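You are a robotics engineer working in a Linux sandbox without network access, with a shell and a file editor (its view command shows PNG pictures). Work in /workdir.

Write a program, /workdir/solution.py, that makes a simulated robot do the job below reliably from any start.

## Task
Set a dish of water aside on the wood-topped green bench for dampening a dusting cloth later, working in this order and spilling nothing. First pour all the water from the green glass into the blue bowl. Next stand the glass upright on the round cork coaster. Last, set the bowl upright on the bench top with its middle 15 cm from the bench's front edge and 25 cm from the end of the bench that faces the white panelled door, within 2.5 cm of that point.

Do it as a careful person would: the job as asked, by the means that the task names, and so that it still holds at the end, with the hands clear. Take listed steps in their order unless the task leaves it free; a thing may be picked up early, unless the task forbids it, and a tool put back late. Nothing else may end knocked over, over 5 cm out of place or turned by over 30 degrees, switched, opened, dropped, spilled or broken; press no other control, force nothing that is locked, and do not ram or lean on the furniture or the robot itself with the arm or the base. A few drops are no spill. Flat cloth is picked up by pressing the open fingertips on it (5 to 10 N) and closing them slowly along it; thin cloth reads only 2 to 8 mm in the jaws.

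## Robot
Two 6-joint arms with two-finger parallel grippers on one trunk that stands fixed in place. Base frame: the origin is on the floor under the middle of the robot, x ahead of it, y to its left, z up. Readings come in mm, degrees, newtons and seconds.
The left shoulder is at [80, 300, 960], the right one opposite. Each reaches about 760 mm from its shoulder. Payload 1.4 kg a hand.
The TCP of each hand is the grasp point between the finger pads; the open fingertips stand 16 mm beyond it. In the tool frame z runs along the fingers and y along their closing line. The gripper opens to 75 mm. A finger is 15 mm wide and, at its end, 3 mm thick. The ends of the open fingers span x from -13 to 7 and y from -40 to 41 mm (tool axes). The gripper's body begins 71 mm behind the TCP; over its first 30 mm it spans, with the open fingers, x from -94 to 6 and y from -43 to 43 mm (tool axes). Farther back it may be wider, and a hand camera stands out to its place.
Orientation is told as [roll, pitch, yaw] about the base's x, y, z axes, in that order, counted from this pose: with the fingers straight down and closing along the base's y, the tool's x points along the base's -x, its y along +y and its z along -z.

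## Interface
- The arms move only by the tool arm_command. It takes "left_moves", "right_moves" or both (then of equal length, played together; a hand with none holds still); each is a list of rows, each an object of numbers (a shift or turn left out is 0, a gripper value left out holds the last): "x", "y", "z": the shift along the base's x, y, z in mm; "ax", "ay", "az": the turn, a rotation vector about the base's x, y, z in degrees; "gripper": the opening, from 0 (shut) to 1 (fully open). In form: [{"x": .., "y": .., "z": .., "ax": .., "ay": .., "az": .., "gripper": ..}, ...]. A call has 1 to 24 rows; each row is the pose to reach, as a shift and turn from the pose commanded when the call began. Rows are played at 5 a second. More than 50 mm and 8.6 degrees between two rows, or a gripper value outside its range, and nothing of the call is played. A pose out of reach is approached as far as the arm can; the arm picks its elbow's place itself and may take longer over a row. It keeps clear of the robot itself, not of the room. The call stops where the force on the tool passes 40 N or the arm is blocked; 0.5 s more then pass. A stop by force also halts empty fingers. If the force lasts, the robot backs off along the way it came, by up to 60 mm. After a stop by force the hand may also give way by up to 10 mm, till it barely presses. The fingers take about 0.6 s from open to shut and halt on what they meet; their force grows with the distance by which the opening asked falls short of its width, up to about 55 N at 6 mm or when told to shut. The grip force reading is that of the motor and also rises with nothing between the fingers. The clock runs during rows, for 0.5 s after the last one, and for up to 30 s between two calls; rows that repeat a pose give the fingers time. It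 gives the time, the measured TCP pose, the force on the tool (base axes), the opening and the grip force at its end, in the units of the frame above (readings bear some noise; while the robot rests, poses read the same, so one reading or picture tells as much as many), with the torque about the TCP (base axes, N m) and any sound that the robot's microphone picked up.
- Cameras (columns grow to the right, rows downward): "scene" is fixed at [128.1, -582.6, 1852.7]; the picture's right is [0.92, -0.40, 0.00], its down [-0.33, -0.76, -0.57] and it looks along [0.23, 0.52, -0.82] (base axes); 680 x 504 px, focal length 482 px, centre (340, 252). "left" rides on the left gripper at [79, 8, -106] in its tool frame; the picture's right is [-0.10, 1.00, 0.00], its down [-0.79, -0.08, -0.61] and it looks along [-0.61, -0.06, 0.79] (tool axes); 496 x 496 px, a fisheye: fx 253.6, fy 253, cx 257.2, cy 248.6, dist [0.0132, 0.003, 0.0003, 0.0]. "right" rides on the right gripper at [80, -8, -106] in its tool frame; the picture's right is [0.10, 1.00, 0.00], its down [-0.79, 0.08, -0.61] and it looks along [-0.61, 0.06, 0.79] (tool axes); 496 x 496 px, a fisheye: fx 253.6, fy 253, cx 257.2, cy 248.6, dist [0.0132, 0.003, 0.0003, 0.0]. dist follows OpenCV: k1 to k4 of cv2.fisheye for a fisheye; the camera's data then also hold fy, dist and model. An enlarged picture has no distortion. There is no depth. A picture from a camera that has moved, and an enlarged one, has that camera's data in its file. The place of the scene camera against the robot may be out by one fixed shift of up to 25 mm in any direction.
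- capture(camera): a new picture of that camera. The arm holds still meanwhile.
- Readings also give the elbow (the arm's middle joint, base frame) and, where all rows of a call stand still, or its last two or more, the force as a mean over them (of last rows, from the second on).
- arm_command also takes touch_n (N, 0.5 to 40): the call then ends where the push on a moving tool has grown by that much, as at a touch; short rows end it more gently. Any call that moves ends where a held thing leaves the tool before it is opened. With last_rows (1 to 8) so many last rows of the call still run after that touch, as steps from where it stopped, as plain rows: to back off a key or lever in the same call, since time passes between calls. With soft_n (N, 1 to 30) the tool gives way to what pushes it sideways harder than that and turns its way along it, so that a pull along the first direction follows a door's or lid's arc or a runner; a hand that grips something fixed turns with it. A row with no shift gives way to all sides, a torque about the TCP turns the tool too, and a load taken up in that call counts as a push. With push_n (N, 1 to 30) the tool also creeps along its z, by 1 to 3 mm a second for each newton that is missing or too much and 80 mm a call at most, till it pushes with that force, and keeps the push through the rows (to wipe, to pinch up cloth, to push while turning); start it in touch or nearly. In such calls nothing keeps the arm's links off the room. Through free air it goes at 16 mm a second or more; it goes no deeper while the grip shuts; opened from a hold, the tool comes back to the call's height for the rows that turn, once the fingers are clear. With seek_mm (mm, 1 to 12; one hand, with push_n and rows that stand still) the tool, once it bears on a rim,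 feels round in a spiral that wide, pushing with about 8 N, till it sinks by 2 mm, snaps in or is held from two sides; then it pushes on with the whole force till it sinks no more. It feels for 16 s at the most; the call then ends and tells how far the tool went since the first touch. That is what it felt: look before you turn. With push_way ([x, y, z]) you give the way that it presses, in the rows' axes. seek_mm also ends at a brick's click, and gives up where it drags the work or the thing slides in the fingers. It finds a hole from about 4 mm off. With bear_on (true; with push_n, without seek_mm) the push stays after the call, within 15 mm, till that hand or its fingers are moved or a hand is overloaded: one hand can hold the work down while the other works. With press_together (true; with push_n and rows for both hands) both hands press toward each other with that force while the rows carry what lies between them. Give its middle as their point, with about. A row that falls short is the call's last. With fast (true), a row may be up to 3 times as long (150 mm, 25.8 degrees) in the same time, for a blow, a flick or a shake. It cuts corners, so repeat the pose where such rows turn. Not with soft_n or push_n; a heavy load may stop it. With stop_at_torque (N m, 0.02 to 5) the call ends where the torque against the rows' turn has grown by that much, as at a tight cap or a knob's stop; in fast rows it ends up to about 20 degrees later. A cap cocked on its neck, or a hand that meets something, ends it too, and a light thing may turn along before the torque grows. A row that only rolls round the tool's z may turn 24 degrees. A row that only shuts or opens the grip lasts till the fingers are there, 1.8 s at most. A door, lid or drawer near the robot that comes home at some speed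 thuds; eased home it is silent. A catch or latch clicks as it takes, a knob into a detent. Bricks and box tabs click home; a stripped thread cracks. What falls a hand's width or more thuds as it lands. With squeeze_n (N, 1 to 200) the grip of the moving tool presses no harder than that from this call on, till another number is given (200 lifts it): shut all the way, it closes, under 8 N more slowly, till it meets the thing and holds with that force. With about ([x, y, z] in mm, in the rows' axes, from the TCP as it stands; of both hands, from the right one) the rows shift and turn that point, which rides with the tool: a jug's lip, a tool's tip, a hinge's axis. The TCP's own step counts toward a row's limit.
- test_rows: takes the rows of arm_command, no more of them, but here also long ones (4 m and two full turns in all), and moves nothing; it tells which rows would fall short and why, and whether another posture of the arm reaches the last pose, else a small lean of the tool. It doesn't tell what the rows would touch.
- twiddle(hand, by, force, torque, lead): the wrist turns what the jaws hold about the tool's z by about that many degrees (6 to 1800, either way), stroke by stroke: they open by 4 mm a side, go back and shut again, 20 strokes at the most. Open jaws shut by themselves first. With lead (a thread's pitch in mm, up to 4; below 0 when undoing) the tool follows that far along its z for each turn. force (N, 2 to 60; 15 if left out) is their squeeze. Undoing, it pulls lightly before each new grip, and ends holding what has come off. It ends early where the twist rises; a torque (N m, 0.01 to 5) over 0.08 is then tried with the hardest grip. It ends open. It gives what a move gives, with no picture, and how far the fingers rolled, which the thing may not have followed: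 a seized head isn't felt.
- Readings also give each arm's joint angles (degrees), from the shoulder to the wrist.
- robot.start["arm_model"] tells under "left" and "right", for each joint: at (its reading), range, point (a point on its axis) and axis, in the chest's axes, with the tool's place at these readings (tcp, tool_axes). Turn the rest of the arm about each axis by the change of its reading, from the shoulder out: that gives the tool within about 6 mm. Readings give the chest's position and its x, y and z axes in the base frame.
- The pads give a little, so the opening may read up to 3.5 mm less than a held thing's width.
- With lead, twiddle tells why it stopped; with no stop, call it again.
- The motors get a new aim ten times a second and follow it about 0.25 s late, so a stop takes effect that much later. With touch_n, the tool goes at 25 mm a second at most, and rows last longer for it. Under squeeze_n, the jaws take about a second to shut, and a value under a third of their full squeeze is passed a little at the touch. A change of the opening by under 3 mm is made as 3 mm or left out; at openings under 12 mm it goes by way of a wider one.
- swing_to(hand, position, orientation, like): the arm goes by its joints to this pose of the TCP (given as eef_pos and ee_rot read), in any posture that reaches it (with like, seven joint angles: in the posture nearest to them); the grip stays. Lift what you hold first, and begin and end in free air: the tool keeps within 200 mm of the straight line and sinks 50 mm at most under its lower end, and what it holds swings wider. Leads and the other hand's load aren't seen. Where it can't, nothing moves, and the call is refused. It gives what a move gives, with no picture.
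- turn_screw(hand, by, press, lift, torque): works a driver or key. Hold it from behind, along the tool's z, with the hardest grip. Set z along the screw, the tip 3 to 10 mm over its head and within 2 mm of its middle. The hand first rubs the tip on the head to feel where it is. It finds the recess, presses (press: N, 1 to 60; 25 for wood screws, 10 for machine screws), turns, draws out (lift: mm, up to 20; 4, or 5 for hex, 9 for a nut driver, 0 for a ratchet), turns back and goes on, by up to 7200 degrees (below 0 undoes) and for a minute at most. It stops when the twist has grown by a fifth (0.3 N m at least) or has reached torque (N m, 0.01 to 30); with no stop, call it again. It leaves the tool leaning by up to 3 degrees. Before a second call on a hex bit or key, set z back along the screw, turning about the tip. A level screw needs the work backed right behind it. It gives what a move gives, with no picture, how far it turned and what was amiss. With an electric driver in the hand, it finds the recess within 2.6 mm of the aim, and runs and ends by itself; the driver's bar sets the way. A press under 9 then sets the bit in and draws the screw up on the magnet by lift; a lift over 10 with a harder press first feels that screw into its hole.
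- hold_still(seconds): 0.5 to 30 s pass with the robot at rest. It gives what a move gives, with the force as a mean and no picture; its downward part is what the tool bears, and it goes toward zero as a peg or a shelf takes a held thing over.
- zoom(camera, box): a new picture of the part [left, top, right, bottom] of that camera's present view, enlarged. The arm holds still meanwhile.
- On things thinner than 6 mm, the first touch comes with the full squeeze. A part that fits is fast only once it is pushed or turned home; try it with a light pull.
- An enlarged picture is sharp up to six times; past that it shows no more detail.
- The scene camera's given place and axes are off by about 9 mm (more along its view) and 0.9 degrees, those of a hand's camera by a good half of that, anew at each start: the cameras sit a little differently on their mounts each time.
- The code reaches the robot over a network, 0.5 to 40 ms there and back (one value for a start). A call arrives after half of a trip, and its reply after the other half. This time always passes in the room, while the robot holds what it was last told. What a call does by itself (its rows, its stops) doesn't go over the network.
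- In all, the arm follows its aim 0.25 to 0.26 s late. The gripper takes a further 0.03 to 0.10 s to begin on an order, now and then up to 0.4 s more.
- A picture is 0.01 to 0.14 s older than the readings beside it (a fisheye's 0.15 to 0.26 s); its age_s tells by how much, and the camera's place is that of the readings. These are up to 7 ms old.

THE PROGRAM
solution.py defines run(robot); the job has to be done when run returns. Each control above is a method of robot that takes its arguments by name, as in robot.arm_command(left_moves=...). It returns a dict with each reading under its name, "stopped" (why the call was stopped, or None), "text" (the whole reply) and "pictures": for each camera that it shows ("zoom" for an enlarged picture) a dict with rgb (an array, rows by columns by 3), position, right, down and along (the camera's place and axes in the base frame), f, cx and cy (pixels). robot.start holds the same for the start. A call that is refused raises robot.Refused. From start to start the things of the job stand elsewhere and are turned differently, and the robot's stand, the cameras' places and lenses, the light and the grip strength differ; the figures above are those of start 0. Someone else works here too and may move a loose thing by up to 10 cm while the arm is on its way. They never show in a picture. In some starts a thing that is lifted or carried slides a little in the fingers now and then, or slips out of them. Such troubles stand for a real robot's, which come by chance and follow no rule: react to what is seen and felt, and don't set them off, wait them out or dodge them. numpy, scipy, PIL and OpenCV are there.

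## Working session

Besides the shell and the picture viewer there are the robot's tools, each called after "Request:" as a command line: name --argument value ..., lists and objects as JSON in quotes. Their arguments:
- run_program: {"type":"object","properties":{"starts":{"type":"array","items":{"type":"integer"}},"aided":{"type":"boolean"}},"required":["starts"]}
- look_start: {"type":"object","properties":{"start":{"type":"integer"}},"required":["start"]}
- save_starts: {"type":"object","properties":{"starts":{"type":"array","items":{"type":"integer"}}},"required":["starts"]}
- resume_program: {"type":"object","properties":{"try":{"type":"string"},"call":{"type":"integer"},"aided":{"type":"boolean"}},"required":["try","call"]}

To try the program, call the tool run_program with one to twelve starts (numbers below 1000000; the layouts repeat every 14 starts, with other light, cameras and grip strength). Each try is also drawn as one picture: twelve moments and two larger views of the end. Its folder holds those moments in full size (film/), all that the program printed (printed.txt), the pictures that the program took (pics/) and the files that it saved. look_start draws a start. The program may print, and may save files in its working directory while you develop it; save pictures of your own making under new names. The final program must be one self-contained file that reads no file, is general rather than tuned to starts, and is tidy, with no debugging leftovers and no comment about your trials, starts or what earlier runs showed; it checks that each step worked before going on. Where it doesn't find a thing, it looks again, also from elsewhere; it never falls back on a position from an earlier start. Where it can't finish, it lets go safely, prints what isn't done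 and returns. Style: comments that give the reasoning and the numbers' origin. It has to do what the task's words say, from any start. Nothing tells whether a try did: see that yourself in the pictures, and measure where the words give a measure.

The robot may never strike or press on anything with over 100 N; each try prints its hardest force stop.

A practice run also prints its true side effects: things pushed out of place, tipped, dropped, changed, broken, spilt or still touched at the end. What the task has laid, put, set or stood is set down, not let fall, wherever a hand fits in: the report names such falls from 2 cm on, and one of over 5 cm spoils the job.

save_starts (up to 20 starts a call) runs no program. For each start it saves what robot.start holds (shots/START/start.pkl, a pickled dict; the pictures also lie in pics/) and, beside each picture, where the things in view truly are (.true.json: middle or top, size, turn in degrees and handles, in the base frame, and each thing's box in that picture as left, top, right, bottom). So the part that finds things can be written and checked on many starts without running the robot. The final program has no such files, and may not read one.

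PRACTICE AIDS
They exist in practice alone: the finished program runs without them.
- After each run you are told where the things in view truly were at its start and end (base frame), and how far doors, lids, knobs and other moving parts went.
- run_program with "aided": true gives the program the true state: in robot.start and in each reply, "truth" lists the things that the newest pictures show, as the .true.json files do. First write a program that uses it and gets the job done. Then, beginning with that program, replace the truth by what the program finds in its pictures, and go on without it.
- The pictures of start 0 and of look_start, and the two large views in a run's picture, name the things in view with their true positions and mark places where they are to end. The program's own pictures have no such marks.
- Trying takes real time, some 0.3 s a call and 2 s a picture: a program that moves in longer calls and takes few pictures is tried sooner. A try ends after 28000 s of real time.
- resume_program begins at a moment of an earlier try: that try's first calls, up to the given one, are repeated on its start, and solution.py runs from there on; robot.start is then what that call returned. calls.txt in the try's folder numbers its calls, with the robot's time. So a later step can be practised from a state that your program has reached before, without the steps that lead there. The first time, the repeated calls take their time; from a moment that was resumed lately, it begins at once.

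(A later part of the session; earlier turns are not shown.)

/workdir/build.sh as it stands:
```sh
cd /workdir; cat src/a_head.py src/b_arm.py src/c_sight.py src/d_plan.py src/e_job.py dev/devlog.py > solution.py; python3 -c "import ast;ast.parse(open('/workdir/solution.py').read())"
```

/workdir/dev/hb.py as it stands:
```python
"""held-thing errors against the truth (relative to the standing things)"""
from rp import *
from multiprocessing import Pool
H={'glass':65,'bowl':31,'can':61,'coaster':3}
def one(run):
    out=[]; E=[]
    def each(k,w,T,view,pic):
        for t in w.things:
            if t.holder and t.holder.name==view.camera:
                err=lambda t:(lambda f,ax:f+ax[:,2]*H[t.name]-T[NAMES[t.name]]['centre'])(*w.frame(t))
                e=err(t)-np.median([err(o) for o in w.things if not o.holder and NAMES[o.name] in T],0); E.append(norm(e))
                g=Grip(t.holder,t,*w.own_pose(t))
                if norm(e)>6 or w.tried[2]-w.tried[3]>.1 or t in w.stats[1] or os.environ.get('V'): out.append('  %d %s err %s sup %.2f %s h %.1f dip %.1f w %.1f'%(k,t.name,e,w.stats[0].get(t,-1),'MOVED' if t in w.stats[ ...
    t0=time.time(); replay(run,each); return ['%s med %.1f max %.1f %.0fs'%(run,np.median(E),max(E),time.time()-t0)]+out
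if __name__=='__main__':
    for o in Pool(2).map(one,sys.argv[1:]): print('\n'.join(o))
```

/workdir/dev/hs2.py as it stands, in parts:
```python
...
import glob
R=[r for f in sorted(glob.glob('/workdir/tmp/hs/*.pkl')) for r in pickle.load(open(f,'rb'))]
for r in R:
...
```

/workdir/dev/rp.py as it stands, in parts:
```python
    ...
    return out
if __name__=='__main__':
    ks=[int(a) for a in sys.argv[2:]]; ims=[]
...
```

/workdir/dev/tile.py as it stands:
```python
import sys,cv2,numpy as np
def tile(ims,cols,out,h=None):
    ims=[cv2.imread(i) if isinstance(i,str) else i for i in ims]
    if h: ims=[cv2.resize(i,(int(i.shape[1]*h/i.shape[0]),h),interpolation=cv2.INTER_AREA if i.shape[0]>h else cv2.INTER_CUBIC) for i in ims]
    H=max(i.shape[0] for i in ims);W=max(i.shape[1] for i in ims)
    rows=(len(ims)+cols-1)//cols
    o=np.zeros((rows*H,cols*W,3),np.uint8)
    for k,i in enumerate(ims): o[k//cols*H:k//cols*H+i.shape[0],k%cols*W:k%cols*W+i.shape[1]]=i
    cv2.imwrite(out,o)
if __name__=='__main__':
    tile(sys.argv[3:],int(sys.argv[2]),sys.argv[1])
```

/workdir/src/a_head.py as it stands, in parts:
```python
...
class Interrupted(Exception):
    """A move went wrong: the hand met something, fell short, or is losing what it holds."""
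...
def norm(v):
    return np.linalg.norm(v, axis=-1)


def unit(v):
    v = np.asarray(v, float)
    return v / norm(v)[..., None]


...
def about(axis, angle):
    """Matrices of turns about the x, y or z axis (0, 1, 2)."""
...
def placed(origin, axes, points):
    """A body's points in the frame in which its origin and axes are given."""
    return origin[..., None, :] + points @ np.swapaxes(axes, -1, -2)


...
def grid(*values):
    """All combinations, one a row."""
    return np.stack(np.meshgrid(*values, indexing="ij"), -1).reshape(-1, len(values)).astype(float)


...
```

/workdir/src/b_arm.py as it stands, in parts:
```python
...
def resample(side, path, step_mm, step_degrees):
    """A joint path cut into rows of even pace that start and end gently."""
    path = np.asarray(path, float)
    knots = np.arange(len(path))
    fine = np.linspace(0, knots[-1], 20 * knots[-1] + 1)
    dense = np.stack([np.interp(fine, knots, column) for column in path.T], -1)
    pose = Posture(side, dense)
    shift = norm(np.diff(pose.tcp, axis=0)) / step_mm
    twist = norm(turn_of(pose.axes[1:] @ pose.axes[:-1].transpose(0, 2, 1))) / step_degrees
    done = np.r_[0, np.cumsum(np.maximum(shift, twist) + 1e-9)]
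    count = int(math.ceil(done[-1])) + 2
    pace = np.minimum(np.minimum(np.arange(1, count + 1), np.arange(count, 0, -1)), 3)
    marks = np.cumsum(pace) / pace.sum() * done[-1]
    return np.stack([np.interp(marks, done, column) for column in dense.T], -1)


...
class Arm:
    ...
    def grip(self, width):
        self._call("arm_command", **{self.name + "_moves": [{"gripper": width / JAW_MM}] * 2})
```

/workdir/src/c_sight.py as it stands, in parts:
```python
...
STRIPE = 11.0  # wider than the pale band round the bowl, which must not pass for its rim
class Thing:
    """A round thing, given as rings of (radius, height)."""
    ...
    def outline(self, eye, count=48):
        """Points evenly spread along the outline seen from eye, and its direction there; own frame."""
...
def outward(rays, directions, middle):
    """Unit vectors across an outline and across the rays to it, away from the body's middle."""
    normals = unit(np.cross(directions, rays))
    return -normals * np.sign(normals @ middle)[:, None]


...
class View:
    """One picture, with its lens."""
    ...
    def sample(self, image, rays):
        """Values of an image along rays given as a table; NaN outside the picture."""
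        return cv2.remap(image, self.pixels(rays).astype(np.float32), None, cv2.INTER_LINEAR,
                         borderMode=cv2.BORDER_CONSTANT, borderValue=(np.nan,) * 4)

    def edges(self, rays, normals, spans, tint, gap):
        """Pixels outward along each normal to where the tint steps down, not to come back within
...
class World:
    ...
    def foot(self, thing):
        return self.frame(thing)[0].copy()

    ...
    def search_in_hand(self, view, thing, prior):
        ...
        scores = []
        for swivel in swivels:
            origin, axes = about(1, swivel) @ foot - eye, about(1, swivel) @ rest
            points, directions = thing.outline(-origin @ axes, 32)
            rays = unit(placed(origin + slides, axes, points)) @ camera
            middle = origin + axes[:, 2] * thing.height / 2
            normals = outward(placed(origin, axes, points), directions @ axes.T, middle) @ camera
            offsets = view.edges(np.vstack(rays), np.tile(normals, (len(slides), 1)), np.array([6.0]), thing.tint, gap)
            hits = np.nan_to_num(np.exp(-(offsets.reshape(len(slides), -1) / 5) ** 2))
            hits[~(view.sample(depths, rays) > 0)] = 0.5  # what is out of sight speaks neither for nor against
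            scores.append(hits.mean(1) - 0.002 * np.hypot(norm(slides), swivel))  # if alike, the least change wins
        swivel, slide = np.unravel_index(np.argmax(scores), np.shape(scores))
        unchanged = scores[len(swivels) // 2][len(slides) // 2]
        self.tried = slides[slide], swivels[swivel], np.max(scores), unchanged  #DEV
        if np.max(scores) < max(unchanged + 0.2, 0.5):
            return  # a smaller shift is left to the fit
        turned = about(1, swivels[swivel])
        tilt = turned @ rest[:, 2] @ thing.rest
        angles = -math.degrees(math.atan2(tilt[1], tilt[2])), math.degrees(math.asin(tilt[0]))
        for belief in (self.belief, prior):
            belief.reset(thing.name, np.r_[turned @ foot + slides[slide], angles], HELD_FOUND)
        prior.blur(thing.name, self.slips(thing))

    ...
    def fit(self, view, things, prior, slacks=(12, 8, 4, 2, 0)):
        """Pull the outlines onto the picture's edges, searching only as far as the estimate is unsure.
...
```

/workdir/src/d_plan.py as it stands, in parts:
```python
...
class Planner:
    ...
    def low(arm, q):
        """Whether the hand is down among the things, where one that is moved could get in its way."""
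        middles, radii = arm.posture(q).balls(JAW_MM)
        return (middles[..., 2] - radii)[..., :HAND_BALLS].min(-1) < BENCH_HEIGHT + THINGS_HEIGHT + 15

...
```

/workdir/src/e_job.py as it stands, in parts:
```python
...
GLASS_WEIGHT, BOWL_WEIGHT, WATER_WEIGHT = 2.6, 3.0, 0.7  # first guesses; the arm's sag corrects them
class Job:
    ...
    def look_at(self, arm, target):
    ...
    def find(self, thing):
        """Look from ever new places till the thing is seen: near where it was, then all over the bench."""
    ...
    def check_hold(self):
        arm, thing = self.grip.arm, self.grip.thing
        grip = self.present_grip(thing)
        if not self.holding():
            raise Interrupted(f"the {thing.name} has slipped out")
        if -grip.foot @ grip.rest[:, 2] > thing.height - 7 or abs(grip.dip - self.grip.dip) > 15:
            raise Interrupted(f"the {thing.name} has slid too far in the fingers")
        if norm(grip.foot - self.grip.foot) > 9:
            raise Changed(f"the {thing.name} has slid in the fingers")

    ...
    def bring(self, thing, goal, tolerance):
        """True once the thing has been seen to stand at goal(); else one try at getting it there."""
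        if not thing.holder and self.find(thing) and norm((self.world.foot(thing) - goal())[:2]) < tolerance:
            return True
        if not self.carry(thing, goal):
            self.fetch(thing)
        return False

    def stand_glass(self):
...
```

```bash
cd /workdir/dev && cat > hs3.py <<'E'
from rp import *
import glob
from multiprocessing import Pool
TH={'glass':Thing("glass", [(27.7, -1), (33.9, 131)], ((-1.0, 1.4, -0.4), 0.9)),'bowl':Thing("bowl", [(29, 0), (42, 12), (54, 22), (57, 32), (65.2, 63)],((-0.8, 0.0, 0.3), 0.5))}
slides, swivels = grid(np.arange(-36, 37, 4), [0], np.arange(-36, 37, 4)), np.arange(-20, 21, 4)
slides = slides[norm(slides) < 38]
def one(f):
    out=[]
    for r in pickle.load(open(f,'rb')):
        thing=TH[r['thing']]; view=View(r['cam'],r['pic'],r['wood']); foot,rest,eye,camera=r['foot'],r['rest'],r['eye'],r['camera']; depths=r['depths'].astype(np.float32)
        gap=STRIPE * view.focus[0] / norm(eye); F=[]
        for swivel in swivels:
            origin, axes = about(1, swivel) @ foot - eye, about(1, swivel) @ rest
            points, directions = thing.outline(-origin @ axes, 32)
            rays = unit(placed(origin + slides, axes, points)) @ camera
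            middle = origin + axes[:, 2] * thing.height / 2
            normals = outward(placed(origin, axes, points), directions @ axes.T, middle) @ camera
            offsets = view.edges(np.vstack(rays), np.tile(normals, (len(slides), 1)), np.array([6.0]), thing.tint, gap).reshape(len(slides), -1)
            vis=view.sample(depths, rays) > 0
            m=lambda px:view.sample(view.maps[thing.name],rays+normals*px/view.focus[0])
            F.append(np.stack([offsets,vis,m(-8),m(-20),m(8),m(16),np.broadcast_to(np.abs(unit(directions)[:,2]),vis.shape)]))
        out.append(dict(run=r['run'],k=r['k'],thing=r['thing'],slid=r['slid'],F=np.array(F,np.float16),foot=foot,rest=rest))
    return out
if __name__=='__main__':
    R=sum(Pool(2).map(one,sorted(glob.glob('/workdir/tmp/hs/*.pkl'))),[])
    pickle.dump(R,open('/workdir/tmp/hsF.pkl','wb'))
E
time OMP_NUM_THREADS=1 python3 hs3.py
cat > hs4.py <<'E'
from hs3 import *
R=[r for r in pickle.load(open('/workdir/tmp/hsF.pkl','rb')) if (r['run'],r['k']) not in(('025_start227',136),('025_start227',139),('024_start214',203))]
def variants(F):
    off,vis,i8,i20,o8,o16,side=np.moveaxis(F.astype(np.float32),1,0); vis=vis>0
    hit=np.nan_to_num(np.exp(-(off/5)**2)); ins=np.nan_to_num(np.fmax(i8,i20),nan=.5); out=np.nan_to_num(o8,nan=0)
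    V={}
    V['A']=np.where(vis,hit,.5).mean(-1)
    V['B']=np.where(vis,hit*(1-out),.5).mean(-1)
    V['C']=np.where(vis,ins-out,.5).mean(-1)
    V['D']=np.where(vis,(hit+ins-out)/2,.5).mean(-1)
    w=np.where(side>.5,1,2.5); 
    V['Aw']=(np.where(vis,hit,.5)*w).sum(-1)/w.sum(-1)
    V['Bw']=(np.where(vis,hit*(1-out),.5)*w).sum(-1)/w.sum(-1)
    V['Dw']=(np.where(vis,(hit+ins-out)/2,.5)*w).sum(-1)/w.sum(-1)
    return V
res={}
for r in R:
    H={'glass':65,'bowl':31}[r['thing']]; c=r['foot']+H*r['rest'][:,2]
    moved=(about(1,swivels)@c)[:,None]+slides-c; err=norm((moved-r['slid'])[...,[0,2]])
    pen=0.002*np.hypot(norm(slides),swivels[:,None])
    for n,S in variants(r['F']).items():
        S=S-pen; u=S[5,len(slides)//2]; b=np.unravel_index(S.argmax(),S.shape)
        big=norm(r['slid'])>12
        res.setdefault((r['thing'],n),[]).append((big,S.max()-u,err[b],S[err>14].max()-u,S.max(),r['run'],r['k']))
for key,L in sorted(res.items()):
    print(key,'slips (gain,err,score):',[(round(float(x[1]),2),int(x[2]),round(float(x[4]),2)) for x in L if x[0]],' false far gains',np.sort([x[3] for x in L if not x[0]])[::-1][:4].round(2).tolist())
E
python3 hs4.py | sed 's/0\(0\)\{6,\}[0-9]*//g; s/9999999[0-9]*//g'
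```

```text
('bowl', 'A') slips (gain,err,score): [(0.31, 1, 0.72), (0.47, 8, 0.66)]  false far gains [0.24, 0.03, -0.01, -0.02]
('bowl', 'Aw') slips (gain,err,score): [(0.35, 8, 0.72), (0.55, 8, 0.7)]  false far gains [0.34, 0.11, 0.1, 0.08]
('bowl', 'B') slips (gain,err,score): [(0.32, 1, 0.72), (0.5, 8, 0.66)]  false far gains [0.24, -0.01, -0.02, -0.03]
('bowl', 'Bw') slips (gain,err,score): [(0.36, 8, 0.72), (0.57, 8, 0.7)]  false far gains [0.33, 0.11, 0.08, 0.08]
('bowl', 'C') slips (gain,err,score): [(0.4, 4, 0.86), (0.58, 4, 0.88)]  false far gains [0.21, 0.05, 0.05, 0.04]
('bowl', 'D') slips (gain,err,score): [(0.35, 5, 0.78), (0.51, 8, 0.76)]  false far gains [0.17, -0.01, -0.04, -0.04]
('bowl', 'Dw') slips (gain,err,score): [(0.41, 4, 0.8), (0.59, 8, 0.79)]  false far gains [0.26, 0.03, 0.03, 0.0]
('glass', 'A') slips (gain,err,score): [(0.2, 5, 0.68), (0.21, 2, 0.6)]  false far gains [0.16, 0.16, 0.06, 0.06]
('glass', 'Aw') slips (gain,err,score): [(0.27, 5, 0.64), (0.31, 2, 0.62)]  false far gains [0.3, 0.15, 0.15, 0.12]
('glass', 'B') slips (gain,err,score): [(0.2, 5, 0.68), (0.2, 2, 0.59)]  false far gains [0.16, 0.06, 0.05, 0.03]
('glass', 'Bw') slips (gain,err,score): [(0.27, 5, 0.64), (0.32, 2, 0.62)]  false far gains [0.31, 0.15, 0.07, 0.06]
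('glass', 'C') slips (gain,err,score): [(0.14, 24, 0.79), (0.28, 8, 0.84)]  false far gains [0.12, 0.05, 0.05, 0.03]
('glass', 'D') slips (gain,err,score): [(0.16, 5, 0.72), (0.21, 2, 0.69)]  false far gains [0.13, 0.05, 0.03, 0.01]
('glass', 'Dw') slips (gain,err,score): [(0.23, 5, 0.67), (0.32, 2, 0.68)]  false far gains [0.24, 0.13, 0.02, 0.02]
real	5m54.301s
user	9m40.409s
sys	0m47.200s
```

```bash
cd /workdir/dev && python3 - <<'E'
exec(open('hs4.py').read().split('res={}')[0])
for p in (0.002,0.001):
  res={}
  for r in R:
    H={'glass':65,'bowl':31}[r['thing']]; c=r['foot']+H*r['rest'][:,2]
    moved=(about(1,swivels)@c)[:,None]+slides-c; err=norm((moved-r['slid'])[...,[0,2]])
    size=np.hypot(norm(slides),swivels[:,None])
    for n,S in variants(r['F']).items():
        if n not in ('A','B','Bw','D'): continue
        S=S-p*size; u=S[size<7.5].max(); b=np.unravel_index(S.argmax(),S.shape)
        res.setdefault((r['thing'],n),[]).append((norm(r['slid'])>9,S.max()-u,err[b],r['run'][-8:],r['k']))
  for key,L in sorted(res.items()):
    print(p,key,'slips',['%.2f/%d'%(x[1],x[2]) for x in L if x[0]],' others',['%.2f/%d %s:%d'%x[1:] for x in sorted(L,key=lambda x:-x[1]) if not x[0]][:4])
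E
```

```text
0.002 ('bowl', 'A') slips ['0.00/3', '0.15/1', '0.27/8']  others ['0.03/9 start212:103', '0.03/8 _start10:111', '0.02/8 start227:169', '0.01/9 _start10:115']
0.002 ('bowl', 'B') slips ['0.00/3', '0.15/1', '0.29/8']  others ['0.03/9 start212:103', '0.03/8 _start10:111', '0.02/8 start227:169', '0.01/9 _start10:115']
0.002 ('bowl', 'Bw') slips ['0.00/3', '0.16/8', '0.31/8']  others ['0.08/8 _start10:111', '0.07/9 start212:103', '0.04/7 start224:111', '0.04/10 _start10:118']
0.002 ('bowl', 'D') slips ['0.01/5', '0.11/5', '0.19/8']  others ['0.03/8 _start10:111', '0.02/7 start224:111', '0.02/9 start212:103', '0.01/9 _start10:115']
0.002 ('glass', 'A') slips ['0.12/5', '0.12/2']  others ['0.11/19 start227:81', '0.02/3 start212:97', '0.02/3 start227:58', '0.01/4 start227:88']
0.002 ('glass', 'B') slips ['0.14/5', '0.16/2']  others ['0.04/3 start212:97', '0.03/3 start227:81', '0.02/3 start227:58', '0.01/2 start212:99']
0.002 ('glass', 'Bw') slips ['0.20/5', '0.27/2']  others ['0.06/3 start212:97', '0.01/4 start212:65', '0.01/2 start212:99', '0.01/3 3_start1:98']
0.002 ('glass', 'D') slips ['0.12/5', '0.17/2']  others ['0.03/3 start227:81', '0.02/8 start212:97', '0.02/15 start227:133', '0.01/11 start227:128']
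0.001 ('bowl', 'A') slips ['0.00/5', '0.16/1', '0.29/8']  others ['0.04/9 start212:103', '0.03/8 _start10:111', '0.03/8 start227:169', '0.02/9 _start10:115']
0.001 ('bowl', 'B') slips ['0.00/5', '0.16/1', '0.30/8']  others ['0.04/9 start212:103', '0.03/8 _start10:111', '0.03/8 start227:169', '0.02/9 _start10:115']
0.001 ('bowl', 'Bw') slips ['0.00/5', '0.17/8', '0.32/8']  others ['0.09/8 _start10:111', '0.08/9 start212:103', '0.04/10 _start10:118', '0.04/7 start224:111']
0.001 ('bowl', 'D') slips ['0.02/5', '0.12/5', '0.20/8']  others ['0.03/8 _start10:111', '0.03/7 start224:111', '0.02/9 start212:103', '0.02/9 _start10:115']
0.001 ('glass', 'A') slips ['0.14/5', '0.14/2']  others ['0.13/19 start227:81', '0.03/3 start212:97', '0.02/3 start227:58', '0.02/15 start227:133']
0.001 ('glass', 'B') slips ['0.16/5', '0.18/2']  others ['0.05/3 start212:97', '0.04/3 start227:81', '0.02/3 start227:58', '0.01/10 start227:133']
0.001 ('glass', 'Bw') slips ['0.22/5', '0.29/2']  others ['0.07/3 start212:97', '0.02/2 start212:99', '0.02/3 3_start1:98', '0.02/5 start227:58']
0.001 ('glass', 'D') slips ['0.14/5', '0.19/2']  others ['0.03/3 start227:81', '0.03/15 start227:133', '0.02/8 start212:97', '0.02/16 start227:128']
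```

```bash
cd /workdir && python3 - <<'E'
p='src/c_sight.py'; s=open(p).read()
a=s.index("            hits = np.nan_to_num(np.exp(-(offsets.reshape(len(slides), -1) / 5) ** 2))")
b=s.index("        turned = about(1, swivels[swivel])")
s=s[:a]+'''            # An edge with the thing's own colour beyond it, such as the water line, is not its outline.
            beyond = np.nan_to_num(view.sample(view.maps[thing.name], rays + 8 / view.focus[0] * normals))
            hits = np.nan_to_num(np.exp(-(offsets.reshape(beyond.shape) / 5) ** 2)) * (1 - beyond)
            hits[~(view.sample(depths, rays) > 0)] = 0.5  # what is out of sight speaks neither for nor against
            scores.append(hits.mean(1))
        change = np.hypot(norm(slides), swivels[:, None])
        scores = np.array(scores) - 0.001 * change  # if alike, the least change wins
        swivel, slide = np.unravel_index(np.argmax(scores), scores.shape)
        self.tried = slides[slide], swivels[swivel], scores.max(), scores[change < 7.5].max()  #DEV
        # A small change is left to the fit. A long slide of the glass shows at its two ends alone
        # and gains about 0.16 over that; chance gains up to 0.05.
        if scores.max() < max(scores[change < 7.5].max() + 0.08, 0.5):
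            return
'''+s[b:]
open(p,'w').write(s)

p='src/b_arm.py'; s=open(p).read()
s=s.replace('''    done = np.r_[0, np.cumsum(np.maximum(shift, twist) + 1e-9)]
''','''    # Near full stretch a short shift takes a wide swing of the elbow; done fast, it sets the soft arm bouncing.
    fold = 1.5 * np.abs(np.diff(dense[:, 2])) / step_degrees
    done = np.r_[0, np.cumsum(np.max([shift, twist, fold], 0) + 1e-9)]
''')
open(p,'w').write(s)

p='src/e_job.py'; s=open(p).read()
s=s.replace('''        if norm(grip.foot - self.grip.foot) > 9:
''','''        if arm.weight < GLASS_WEIGHT / 2:  # the arm sags less than under even the lightest load
            raise Interrupted(f"the {thing.name} is dragging on the bench")
        if norm(grip.foot - self.grip.foot) > 9:
''')
s=s.replace('''        if not thing.holder and self.find(thing) and norm((self.world.foot(thing) - goal())[:2]) < tolerance:
            return True
''','''        if not thing.holder and self.find(thing) and norm((self.world.foot(thing) - goal())[:2]) < tolerance:
            for arm in (self.left, self.right):
                if self.planner.low(arm, arm.q):  # a mishap has left it among the things
                    self.look_at(arm, goal())
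            return True
''')
open(p,'w').write(s)
E
sh build.sh; cd dev; OMP_NUM_THREADS=1 timeout 570 python3 hb.py 025_start227 025_start109 024_start212 023_start10 020_start13 025_start212 | cut -c1-170
```

```text
025_start227 med 3.1 max 66.0 80s
  55 glass err [ 1.4 -5.7  0.8] sup 0.58  h 122.0 dip 9.4 w 66.2 tried [24.  0. 12.] 0 0.62 0.44
  81 glass err [-2.9  0.2  6.1] sup 0.58  h 125.7 dip 14.3 w 65.9 tried [-4.  0.  8.] 0 0.60 0.57
  136 glass err [16.6  1.8 63.8] sup 0.50  h 78.9 dip 20.8 w 63.7 tried [ 0.  0. 12.] 8 0.74 0.68
  139 glass err [12.3  0.1  2. ] sup 0.52  h 78.8 dip 19.6 w 63.0 tried [0. 0. 4.] 8 0.71 0.69
025_start109 med 2.8 max 4.9 65s
  49 glass err [ 0.3 -0.3  1.7] sup 0.58  h 130.0 dip -4.6 w 65.8 tried [24.  0.  8.] 4 0.71 0.54
024_start212 med 2.1 max 8.2 78s
  142 bowl err [-0.9 -1.1 -0.3] sup 0.88  h 60.9 dip 36.9 w 3.6 tried [ 4.  0. 12.] 0 0.74 0.58
  177 bowl err [ 5.   6.4 -1.5] sup 0.77  h 65.9 dip 32.6 w 3.4 tried [ 8.  0. 16.] 4 0.68 0.38
023_start10 med 2.3 max 4.7 61s
020_start13 med 1.9 max 8.5 80s
  112 bowl err [-3.6  3.6  6.9] sup 0.54  h 53.7 dip 35.7 w 3.5 tried [ 4.  0. 12.] 4 0.72 0.72
025_start212 med 2.2 max 2.8 71s
```

```bash
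cd /workdir && python3 - <<'E'
p='src/e_job.py'; s=open(p).read()
s=s.replace("if -grip.foot @ grip.rest[:, 2] > thing.height - 7 or abs(grip.dip - self.grip.dip) > 15:",
"""# In the top ninth of its height, part of each pad is beyond the rim.
        if -grip.foot @ grip.rest[:, 2] > thing.height * 8 / 9 or abs(grip.dip - self.grip.dip) > 15:""")
open(p,'w').write(s)
E
sh build.sh; grep -n "top ninth" -B4 -A8 solution.py
```

```text
1363-        arm, thing = self.grip.arm, self.grip.thing
1364-        grip = self.present_grip(thing)
1365-        if not self.holding():
1366-            raise Interrupted(f"the {thing.name} has slipped out")
1367:        # In the top ninth of its height, part of each pad is beyond the rim.
1368-        if -grip.foot @ grip.rest[:, 2] > thing.height * 8 / 9 or abs(grip.dip - self.grip.dip) > 15:
1369-            raise Interrupted(f"the {thing.name} has slid too far in the fingers")
1370-        if arm.weight < GLASS_WEIGHT / 2:  # the arm sags less than under even the lightest load
1371-            raise Interrupted(f"the {thing.name} is dragging on the bench")
1372-        if norm(grip.foot - self.grip.foot) > 9:
1373-            raise Changed(f"the {thing.name} has slid in the fingers")
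1374-
1375-    def take(self, thing, goal, later_merit):
```

Request:
run_program --starts '[227,109,232,233,234,235,236,237,238,241,242,249]' --aided true

```text
start 227: the program ran to its end; ended at 304 s after 178 calls; force stops 0; side effects: none; picture: runs/026_start227/film.png
truly, at the start (base frame, mm): water glass middle [466.0, 451.0, 965.0], turned -56.0 degrees; stoneware bowl middle [499.0, 61.0, 931.0], turned 59.0 degrees; cork coaster middle [749.0, 375.0, 903.0], turned 114.0 degrees; utility bench top top [667.0, 430.0, 900.0], turned -90.0 degrees; empty can middle [500.0, 575.0, 961.0], turned -110.0 degrees; pecan middle [481.0, 815.0, 913.0], turned -99.0 degrees; pecan middle [518.0, 811.0, 913.0], turned -90.0 degrees; pecan middle [481.0, 872.0, 913.0], turned -92.0 degrees; pecan middle [556.0, 813.0, 913.0], turned -95.0 degrees; pecan middle [523.0, 871.0, 913.0], turned -82.0 degrees; pecan middle [585.0, 815.0, 913.0], turned -94.0 degrees; pecan tray middle [540.0, 870.0, 909.0], turned -90.0 degrees; pecan middle [487.0, 924.0, 913.0], turned -90.0 degrees; pecan middle [556.0, 872.0, 913.0], turned -99.0 degrees; pecan middle [520.0, 922.0, 913.0], turned -95.0 degrees; pecan middle [583.0, 868.0, 913.0], turned -90.0 degrees
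truly, at the end (base frame, mm): water glass middle [758.0, 375.0, 971.0], turned -88.0 degrees; stoneware bowl middle [528.0, -176.0, 931.0], turned 30.0 degrees; cork coaster middle [749.0, 375.0, 903.0], turned 114.0 degrees; utility bench top top [667.0, 430.0, 900.0], turned -90.0 degrees; empty can middle [500.0, 575.0, 961.0], turned -110.0 degrees
truly, parts that move: can press ram slides from -1 (shut) to 107 (open) mm: -0 at the start, -0 to -0 on the way, -0 at the end; can press lever turns from 0 (shut) to 80 (open) degrees: -0 at the start, -0 to -0 on the way, -0 at the end
59 INTERRUPTED the glass has slid too far in the fingers
133 placed glass [10.1 -0.5  0. ]
178 placed bowl [0.3 1.2 0. ]
Done: the water is in the bowl, the glass on the coaster and the bowl at its place.
cpu 108 pictures 90

start 109: the program ran to its end; ended at 246 s after 138 calls; force stops 0; side effects: none; picture: runs/026_start109/film.png
truly, at the start (base frame, mm): water glass middle [676.0, 105.0, 965.0], turned -14.0 degrees; stoneware bowl middle [540.0, -113.0, 931.0], turned 93.0 degrees; cork coaster middle [808.0, 206.0, 903.0], turned 40.0 degrees; utility bench top top [767.0, 380.0, 900.0], turned -90.0 degrees; empty can middle [600.0, 307.0, 961.0], turned -110.0 degrees; utility bench nut cupboard door middle [489.0, 379.0, 475.0], turned to 0.0 degrees (shut 0.0, open 100.0); utility bench cleaning cupboard door middle [489.0, -180.0, 475.0], turned to 0.0 degrees (shut 0.0, open 100.0)
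truly, at the end (base frame, mm): water glass middle [813.0, 203.0, 971.0], turned 3.0 degrees; stoneware bowl middle [630.0, -228.0, 931.0], turned 85.0 degrees; cork coaster middle [808.0, 206.0, 903.0], turned 40.0 degrees; utility bench top top [767.0, 380.0, 900.0], turned -90.0 degrees; empty can middle [600.0, 307.0, 961.0], turned -110.0 degrees; can press ram middle [874.0, 550.0, 957.0], slid to -0.0 (shut -1.0, open 107.0)
truly, parts that move: utility bench nut cupboard door turns from 0 (shut) to 100 (open) degrees: 0 at the start, 0 to 0 on the way, 0 at the end; utility bench cleaning cupboard door turns from 0 (shut) to 100 (open) degrees: 0 at the start, 0 to 0 on the way, 0 at the end; can press ram slides from -1 (shut) to 107 (open) mm: -0 at the start, -0 to -0 on the way, -0 at the end; can press lever turns from 0 (shut) to 80 (open) degrees: -0 at the start, -0 to -0 on the way, -0 at the end
98 placed glass [ 5.2 -3.2  0. ]
138 placed bowl [ 2.7 -0.9  0. ]
Done: the water is in the bowl, the glass on the coaster and the bowl at its place.
cpu 77 pictures 67

start 232: the program ran to its end; ended at 247 s after 141 calls; force stops 0; side effects: none; picture: runs/026_start232/film.png
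truly, at the start (base frame, mm): water glass middle [501.0, 396.0, 965.0], turned -165.0 degrees; stoneware bowl middle [480.0, 46.0, 931.0], turned 12.0 degrees; cork coaster middle [626.0, 533.0, 903.0], turned -54.0 degrees; utility bench top top [617.0, 480.0, 900.0], turned -90.0 degrees; empty can middle [450.0, 560.0, 961.0], turned -110.0 degrees; pecan middle [431.0, 865.0, 913.0], turned -99.0 degrees; closet door middle [349.0, -884.0, 999.0], turned to 0.0 degrees (shut 0.0, open 100.0); pecan middle [468.0, 861.0, 913.0], turned -90.0 degrees
truly, at the end (base frame, mm): water glass middle [627.0, 533.0, 971.0], turned -134.0 degrees; stoneware bowl middle [479.0, -128.0, 931.0], turned -9.0 degrees; cork coaster middle [626.0, 533.0, 903.0], turned -54.0 degrees; utility bench top top [617.0, 480.0, 900.0], turned -90.0 degrees; empty can middle [450.0, 560.0, 961.0], turned -110.0 degrees; can press ram middle [724.0, 650.0, 957.0], slid to -0.0 (shut -1.0, open 107.0); pecan middle [468.0, 861.0, 913.0], turned -90.0 degrees; pecan middle [506.0, 863.0, 913.0], turned -95.0 degrees; pecan middle [535.0, 865.0, 913.0], turned -94.0 degrees; can press lever middle [820.0, 650.0, 1246.0], turned to -0.0 degrees (shut 0.0, open 80.0)
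truly, parts that move: closet door turns from 0 (shut) to 100 (open) degrees: 0 at the start, 0 to 0 on the way, 0 at the end; can press ram slides from -1 (shut) to 107 (open) mm: -0 at the start, -0 to -0 on the way, -0 at the end; can press lever turns from 0 (shut) to 80 (open) degrees: -0 at the start, -0 to -0 on the way, -0 at the end
101 placed glass [ 2.4 -1.2  0. ]
141 placed bowl [0.9 0.5 0. ]
Done: the water is in the bowl, the glass on the coaster and the bowl at its place.
cpu 92 pictures 75

start 233: the program ran to its end; ended at 239 s after 135 calls; force stops 0; side effects: none; picture: runs/026_start233/film.png
truly, at the start (base frame, mm): water glass middle [510.0, 307.0, 965.0], turned -42.0 degrees; stoneware bowl middle [454.0, 151.0, 931.0], turned 165.0 degrees; cork coaster middle [698.0, 429.0, 903.0], turned 149.0 degrees; utility bench top top [667.0, 480.0, 900.0], turned -90.0 degrees; empty can middle [500.0, 568.0, 961.0], turned -110.0 degrees
truly, at the end (base frame, mm): water glass middle [703.0, 429.0, 971.0], turned -22.0 degrees; stoneware bowl middle [528.0, -128.0, 931.0], turned 123.0 degrees; cork coaster middle [698.0, 429.0, 903.0], turned 149.0 degrees; utility bench top top [667.0, 480.0, 900.0], turned -90.0 degrees; empty can middle [500.0, 568.0, 961.0], turned -110.0 degrees
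truly, parts that move: can press ram slides from -1 (shut) to 107 (open) mm: -0 at the start, -0 to -0 on the way, -0 at the end; can press lever turns from 0 (shut) to 80 (open) degrees: -0 at the start, -0 to -0 on the way, -0 at the end
76 placed glass [ 5.2 -0.5  0. ]
135 placed bowl [1.2 2.1 0. ]
Done: the water is in the bowl, the glass on the coaster and the bowl at its place.
cpu 80 pictures 67

start 234: the program ran to its end; ended at 232 s after 135 calls; force stops 0; side effects: none; picture: runs/026_start234/film.png
truly, at the start (base frame, mm): water glass middle [430.0, 264.0, 965.0], turned 75.0 degrees; stoneware bowl middle [496.0, 111.0, 931.0], turned -127.0 degrees; cork coaster middle [726.0, 269.0, 903.0], turned -142.0 degrees; empty can middle [500.0, 493.0, 961.0], turned -110.0 degrees; utility bench nut cupboard door middle [389.0, 429.0, 475.0], turned to 0.0 degrees (shut 0.0, open 100.0)
truly, at the end (base frame, mm): water glass middle [727.0, 268.0, 971.0], turned 84.0 degrees; stoneware bowl middle [528.0, -176.0, 931.0], turned -158.0 degrees; cork coaster middle [726.0, 269.0, 903.0], turned -142.0 degrees; utility bench top top [667.0, 430.0, 900.0], turned -90.0 degrees; empty can middle [500.0, 493.0, 961.0], turned -110.0 degrees
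truly, parts that move: utility bench nut cupboard door turns from 0 (shut) to 100 (open) degrees: 0 at the start, 0 to 0 on the way, 0 at the end; can press ram slides from -1 (shut) to 107 (open) mm: -0 at the start, -0 to -0 on the way, -0 at the end; can press lever turns from 0 (shut) to 80 (open) degrees: -0 at the start, -0 to -0 on the way, -0 at the end
78 placed glass [ 1.7 -1.5  0. ]
135 placed bowl [1.2 2.2 0. ]
Done: the water is in the bowl, the glass on the coaster and the bowl at its place.
cpu 77 pictures 67

start 235: the program ran to its end; ended at 231 s after 133 calls; force stops 0; side effects: none; picture: runs/026_start235/film.png
truly, at the start (base frame, mm): water glass middle [676.0, 105.0, 965.0], turned -14.0 degrees; stoneware bowl middle [540.0, -113.0, 931.0], turned 93.0 degrees; cork coaster middle [808.0, 206.0, 903.0], turned 40.0 degrees; utility bench top top [767.0, 380.0, 900.0], turned -90.0 degrees; empty can middle [600.0, 307.0, 961.0], turned -110.0 degrees; utility bench nut cupboard door middle [489.0, 379.0, 475.0], turned to 0.0 degrees (shut 0.0, open 100.0); utility bench cleaning cupboard door middle [489.0, -180.0, 475.0], turned to 0.0 degrees (shut 0.0, open 100.0)
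truly, at the end (base frame, mm): water glass middle [808.0, 204.0, 971.0], turned 13.0 degrees; stoneware bowl middle [631.0, -227.0, 931.0], turned 60.0 degrees; cork coaster middle [808.0, 206.0, 903.0], turned 40.0 degrees; utility bench top top [767.0, 380.0, 900.0], turned -90.0 degrees; empty can middle [600.0, 307.0, 961.0], turned -110.0 degrees
truly, parts that move: utility bench nut cupboard door turns from 0 (shut) to 100 (open) degrees: 0 at the start, 0 to 0 on the way, 0 at the end; utility bench cleaning cupboard door turns from 0 (shut) to 100 (open) degrees: 0 at the start, 0 to 0 on the way, 0 at the end; can press ram slides from -1 (shut) to 107 (open) mm: -0 at the start, -0 to -0 on the way, -0 at the end; can press lever turns from 0 (shut) to 80 (open) degrees: -0 at the start, -0 to -0 on the way, -0 at the end
92 placed glass [ 0.8 -2.9  0. ]
133 placed bowl [3.2 1.9 0. ]
Done: the water is in the bowl, the glass on the coaster and the bowl at its place.
cpu 75 pictures 65

start 236: the program ran to its end; ended at 241 s after 138 calls; force stops 0; side effects: none; picture: runs/026_start236/film.png
truly, at the start (base frame, mm): water glass middle [512.0, 271.0, 965.0], turned -87.0 degrees; stoneware bowl middle [613.0, -19.0, 931.0], turned 44.0 degrees; cork coaster middle [784.0, 256.0, 903.0], turned -26.0 degrees; utility bench top top [767.0, 380.0, 900.0], turned -90.0 degrees; empty can middle [600.0, 485.0, 961.0], turned -110.0 degrees; utility bench cleaning cupboard door middle [489.0, -180.0, 475.0], turned to 0.0 degrees (shut 0.0, open 100.0)
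truly, at the end (base frame, mm): water glass middle [790.0, 253.0, 971.0], turned -97.0 degrees; stoneware bowl middle [629.0, -227.0, 931.0], turned 30.0 degrees; cork coaster middle [784.0, 256.0, 903.0], turned -26.0 degrees; utility bench top top [767.0, 380.0, 900.0], turned -90.0 degrees; empty can middle [600.0, 485.0, 961.0], turned -110.0 degrees
truly, parts that move: utility bench cleaning cupboard door turns from 0 (shut) to 100 (open) degrees: 0 at the start, 0 to 0 on the way, 0 at the end; can press ram slides from -1 (shut) to 107 (open) mm: -0 at the start, -0 to -0 on the way, -0 at the end; can press lever turns from 0 (shut) to 80 (open) degrees: -0 at the start, -0 to -0 on the way, -0 at the end
87 placed glass [ 6.9 -3.7  0. ]
138 placed bowl [ 1.4 -0.3  0. ]
Done: the water is in the bowl, the glass on the coaster and the bowl at its place.
cpu 80 pictures 67

start 237: the program ran to its end; ended at 230 s after 131 calls; force stops 0; side effects: none; picture: runs/026_start237/film.png
truly, at the start (base frame, mm): water glass middle [388.0, 299.0, 965.0], turned 165.0 degrees; stoneware bowl middle [483.0, 55.0, 931.0], turned 102.0 degrees; cork coaster middle [630.0, 332.0, 903.0], turned 109.0 degrees; utility bench top top [617.0, 380.0, 900.0], turned -90.0 degrees; empty can middle [450.0, 530.0, 961.0], turned -110.0 degrees; pecan middle [431.0, 765.0, 913.0], turned -99.0 degrees; pecan middle [468.0, 761.0, 913.0], turned -90.0 degrees; pecan middle [506.0, 763.0, 913.0], turned -95.0 degrees; pecan middle [431.0, 822.0, 913.0], turned -92.0 degrees; pecan middle [535.0, 765.0, 913.0], turned -94.0 degrees; pecan middle [473.0, 821.0, 913.0], turned -82.0 degrees
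truly, at the end (base frame, mm): water glass middle [637.0, 330.0, 971.0], turned 165.0 degrees; stoneware bowl middle [478.0, -227.0, 931.0], turned 69.0 degrees; cork coaster middle [630.0, 332.0, 903.0], turned 109.0 degrees; utility bench top top [617.0, 380.0, 900.0], turned -90.0 degrees; empty can middle [450.0, 530.0, 961.0], turned -110.0 degrees
truly, parts that move: can press ram slides from -1 (shut) to 107 (open) mm: -0 at the start, -0 to -0 on the way, -0 at the end; can press lever turns from 0 (shut) to 80 (open) degrees: -0 at the start, -0 to -0 on the way, -0 at the end
80 placed glass [ 7.4 -2.6  0. ]
131 placed bowl [0.7 0.6 0. ]
Done: the water is in the bowl, the glass on the coaster and the bowl at its place.
cpu 83 pictures 67

start 238: the program ran to its end; ended at 218 s after 123 calls; force stops 0; side effects: none; picture: runs/026_start238/film.png
truly, at the start (base frame, mm): water glass middle [541.0, 76.0, 965.0], turned -130.0 degrees; stoneware bowl middle [403.0, -113.0, 931.0], turned -110.0 degrees; cork coaster middle [613.0, 265.0, 903.0], turned 46.0 degrees; utility bench top top [617.0, 380.0, 900.0], turned -90.0 degrees; empty can middle [450.0, 311.0, 961.0], turned -110.0 degrees
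truly, at the end (base frame, mm): water glass middle [617.0, 266.0, 971.0], turned -80.0 degrees; stoneware bowl middle [479.0, -227.0, 931.0], turned -129.0 degrees; cork coaster middle [613.0, 265.0, 903.0], turned 46.0 degrees; utility bench top top [617.0, 380.0, 900.0], turned -90.0 degrees; empty can middle [450.0, 311.0, 961.0], turned -110.0 degrees
truly, parts that move: can press ram slides from -1 (shut) to 107 (open) mm: -0 at the start, -0 to -0 on the way, -0 at the end; can press lever turns from 0 (shut) to 80 (open) degrees: -0 at the start, -0 to -0 on the way, -0 at the end
82 placed glass [6.1 0.6 0. ]
123 placed bowl [1.5 1.1 0. ]
Done: the water is in the bowl, the glass on the coaster and the bowl at its place.
cpu 77 pictures 61

start 241: the program ran to its end; ended at 268 s after 153 calls; force stops 0; side effects: none; picture: runs/026_start241/film.png
truly, at the start (base frame, mm): water glass middle [466.0, 451.0, 965.0], turned -56.0 degrees; stoneware bowl middle [499.0, 61.0, 931.0], turned 59.0 degrees; cork coaster middle [749.0, 375.0, 903.0], turned 114.0 degrees; utility bench top top [667.0, 430.0, 900.0], turned -90.0 degrees; empty can middle [500.0, 575.0, 961.0], turned -110.0 degrees; pecan middle [481.0, 815.0, 913.0], turned -99.0 degrees; pecan middle [518.0, 811.0, 913.0], turned -90.0 degrees; pecan middle [481.0, 872.0, 913.0], turned -92.0 degrees; pecan middle [556.0, 813.0, 913.0], turned -95.0 degrees; pecan middle [523.0, 871.0, 913.0], turned -82.0 degrees; pecan middle [585.0, 815.0, 913.0], turned -94.0 degrees; pecan tray middle [540.0, 870.0, 909.0], turned -90.0 degrees; pecan middle [487.0, 924.0, 913.0], turned -90.0 degrees; pecan middle [556.0, 872.0, 913.0], turned -99.0 degrees; pecan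 middle [520.0, 922.0, 913.0], turned -95.0 degrees; pecan middle [583.0, 868.0, 913.0], turned -90.0 degrees
truly, at the end (base frame, mm): water glass middle [751.0, 373.0, 971.0], turned -76.0 degrees; stoneware bowl middle [531.0, -176.0, 931.0], turned 40.0 degrees; cork coaster middle [749.0, 375.0, 903.0], turned 114.0 degrees; utility bench top top [667.0, 430.0, 900.0], turned -90.0 degrees; empty can middle [500.0, 575.0, 961.0], turned -110.0 degrees; can press ram middle [774.0, 600.0, 957.0], slid to -0.0 (shut -1.0, open 107.0); can press lever middle [870.0, 600.0, 1246.0], turned to -0.0 degrees (shut 0.0, open 80.0)
truly, parts that move: can press ram slides from -1 (shut) to 107 (open) mm: -0 at the start, -0 to -0 on the way, -0 at the end; can press lever turns from 0 (shut) to 80 (open) degrees: -0 at the start, -0 to -0 on the way, -0 at the end
99 placed glass [ 2.3 -3.2  0. ]
153 placed bowl [2.1 2.4 0. ]
Done: the water is in the bowl, the glass on the coaster and the bowl at its place.
cpu 98 pictures 77

start 242: the program ran to its end; ended at 271 s after 153 calls; force stops 0; side effects: none; picture: runs/026_start242/film.png
truly, at the start (base frame, mm): water glass middle [678.0, 111.0, 965.0], turned 96.0 degrees; stoneware bowl middle [576.0, -154.0, 931.0], turned -163.0 degrees; cork coaster middle [814.0, 300.0, 903.0], turned 35.0 degrees; utility bench top top [767.0, 280.0, 900.0], turned -90.0 degrees; empty can middle [600.0, 340.0, 961.0], turned -110.0 degrees; pecan middle [581.0, 665.0, 913.0], turned -99.0 degrees; utility bench cleaning cupboard door middle [489.0, -280.0, 475.0], turned to 0.0 degrees (shut 0.0, open 100.0); utility bench nut cupboard door middle [489.0, 279.0, 475.0], turned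 to 0.0 degrees (shut 0.0, open 100.0); pecan middle [618.0, 661.0, 913.0], turned -90.0 degrees; pecan middle [656.0, 663.0, 913.0], turned -95.0 degrees
truly, at the end (base frame, mm): water glass middle [805.0, 300.0, 971.0], turned 136.0 degrees; stoneware bowl middle [629.0, -327.0, 931.0], turned 179.0 degrees; cork coaster middle [814.0, 300.0, 903.0], turned 35.0 degrees; utility bench top top [767.0, 280.0, 900.0], turned -90.0 degrees; empty can middle [600.0, 340.0, 961.0], turned -110.0 degrees; can press ram middle [874.0, 450.0, 957.0], slid to -0.0 (shut -1.0, open 107.0); can press lever middle [970.0, 450.0, 1246.0], turned to -0.0 degrees (shut 0.0, open 80.0); pecan middle [618.0, 661.0, 913.0], turned -90.0 degrees; pecan middle [656.0, 663.0, 913.0], turned -95.0 degrees; pecan middle [685.0, 665.0, 913.0], turned -94.0 degrees; pecan middle [581.0, 665.0, 913.0], turned -99.0 degrees
truly, parts that move: utility bench cleaning cupboard door turns from 0 (shut) to 100 (open) degrees: 0 at the start, 0 to 0 on the way, 0 at the end; utility bench nut cupboard door turns from 0 (shut) to 100 (open) degrees: 0 at the start, 0 to 0 on the way, 0 at the end; can press ram slides from -1 (shut) to 107 (open) mm: -0 at the start, -0 to -0 on the way, -0 at the end; can press lever turns from 0 (shut) to 80 (open) degrees: -0 at the start, -0 to -0 on the way, -0 at the end
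85 CHANGED the glass has slid in the fingers
106 placed glass [-9.2 -0.7  0. ]
153 placed bowl [1.2 1.1 0. ]
Done: the water is in the bowl, the glass on the coaster and the bowl at its place.
cpu 87 pictures 75

start 249: the program ran to its end; ended at 278 s after 168 calls; force stops 0; side effects: none; picture: runs/026_start249/film.png
truly, at the start (base frame, mm): water glass middle [676.0, 105.0, 965.0], turned -14.0 degrees; stoneware bowl middle [540.0, -113.0, 931.0], turned 93.0 degrees; cork coaster middle [808.0, 206.0, 903.0], turned 40.0 degrees; utility bench top top [767.0, 380.0, 900.0], turned -90.0 degrees; empty can middle [600.0, 307.0, 961.0], turned -110.0 degrees; utility bench nut cupboard door middle [489.0, 379.0, 475.0], turned to 0.0 degrees (shut 0.0, open 100.0); utility bench cleaning cupboard door middle [489.0, -180.0, 475.0], turned to 0.0 degrees (shut 0.0, open 100.0)
truly, at the end (base frame, mm): water glass middle [818.0, 204.0, 971.0], turned 0.0 degrees; stoneware bowl middle [629.0, -227.0, 931.0], turned 59.0 degrees; cork coaster middle [808.0, 206.0, 903.0], turned 40.0 degrees; utility bench top top [767.0, 380.0, 900.0], turned -90.0 degrees; empty can middle [600.0, 307.0, 961.0], turned -110.0 degrees
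truly, parts that move: utility bench nut cupboard door turns from 0 (shut) to 100 (open) degrees: 0 at the start, 0 to 0 on the way, 0 at the end; utility bench cleaning cupboard door turns from 0 (shut) to 100 (open) degrees: 0 at the start, 0 to 0 on the way, 0 at the end; can press ram slides from -1 (shut) to 107 (open) mm: -0 at the start, -0 to -0 on the way, -0 at the end; can press lever turns from 0 (shut) to 80 (open) degrees: -0 at the start, -0 to -0 on the way, -0 at the end
44 INTERRUPTED the glass has slid too far in the fingers
117 placed glass [11.  -2.9  0. ]
168 placed bowl [ 2.1 -0.5  0. ]
Done: the water is in the bowl, the glass on the coaster and the bowl at its place.
cpu 88 pictures 78
```

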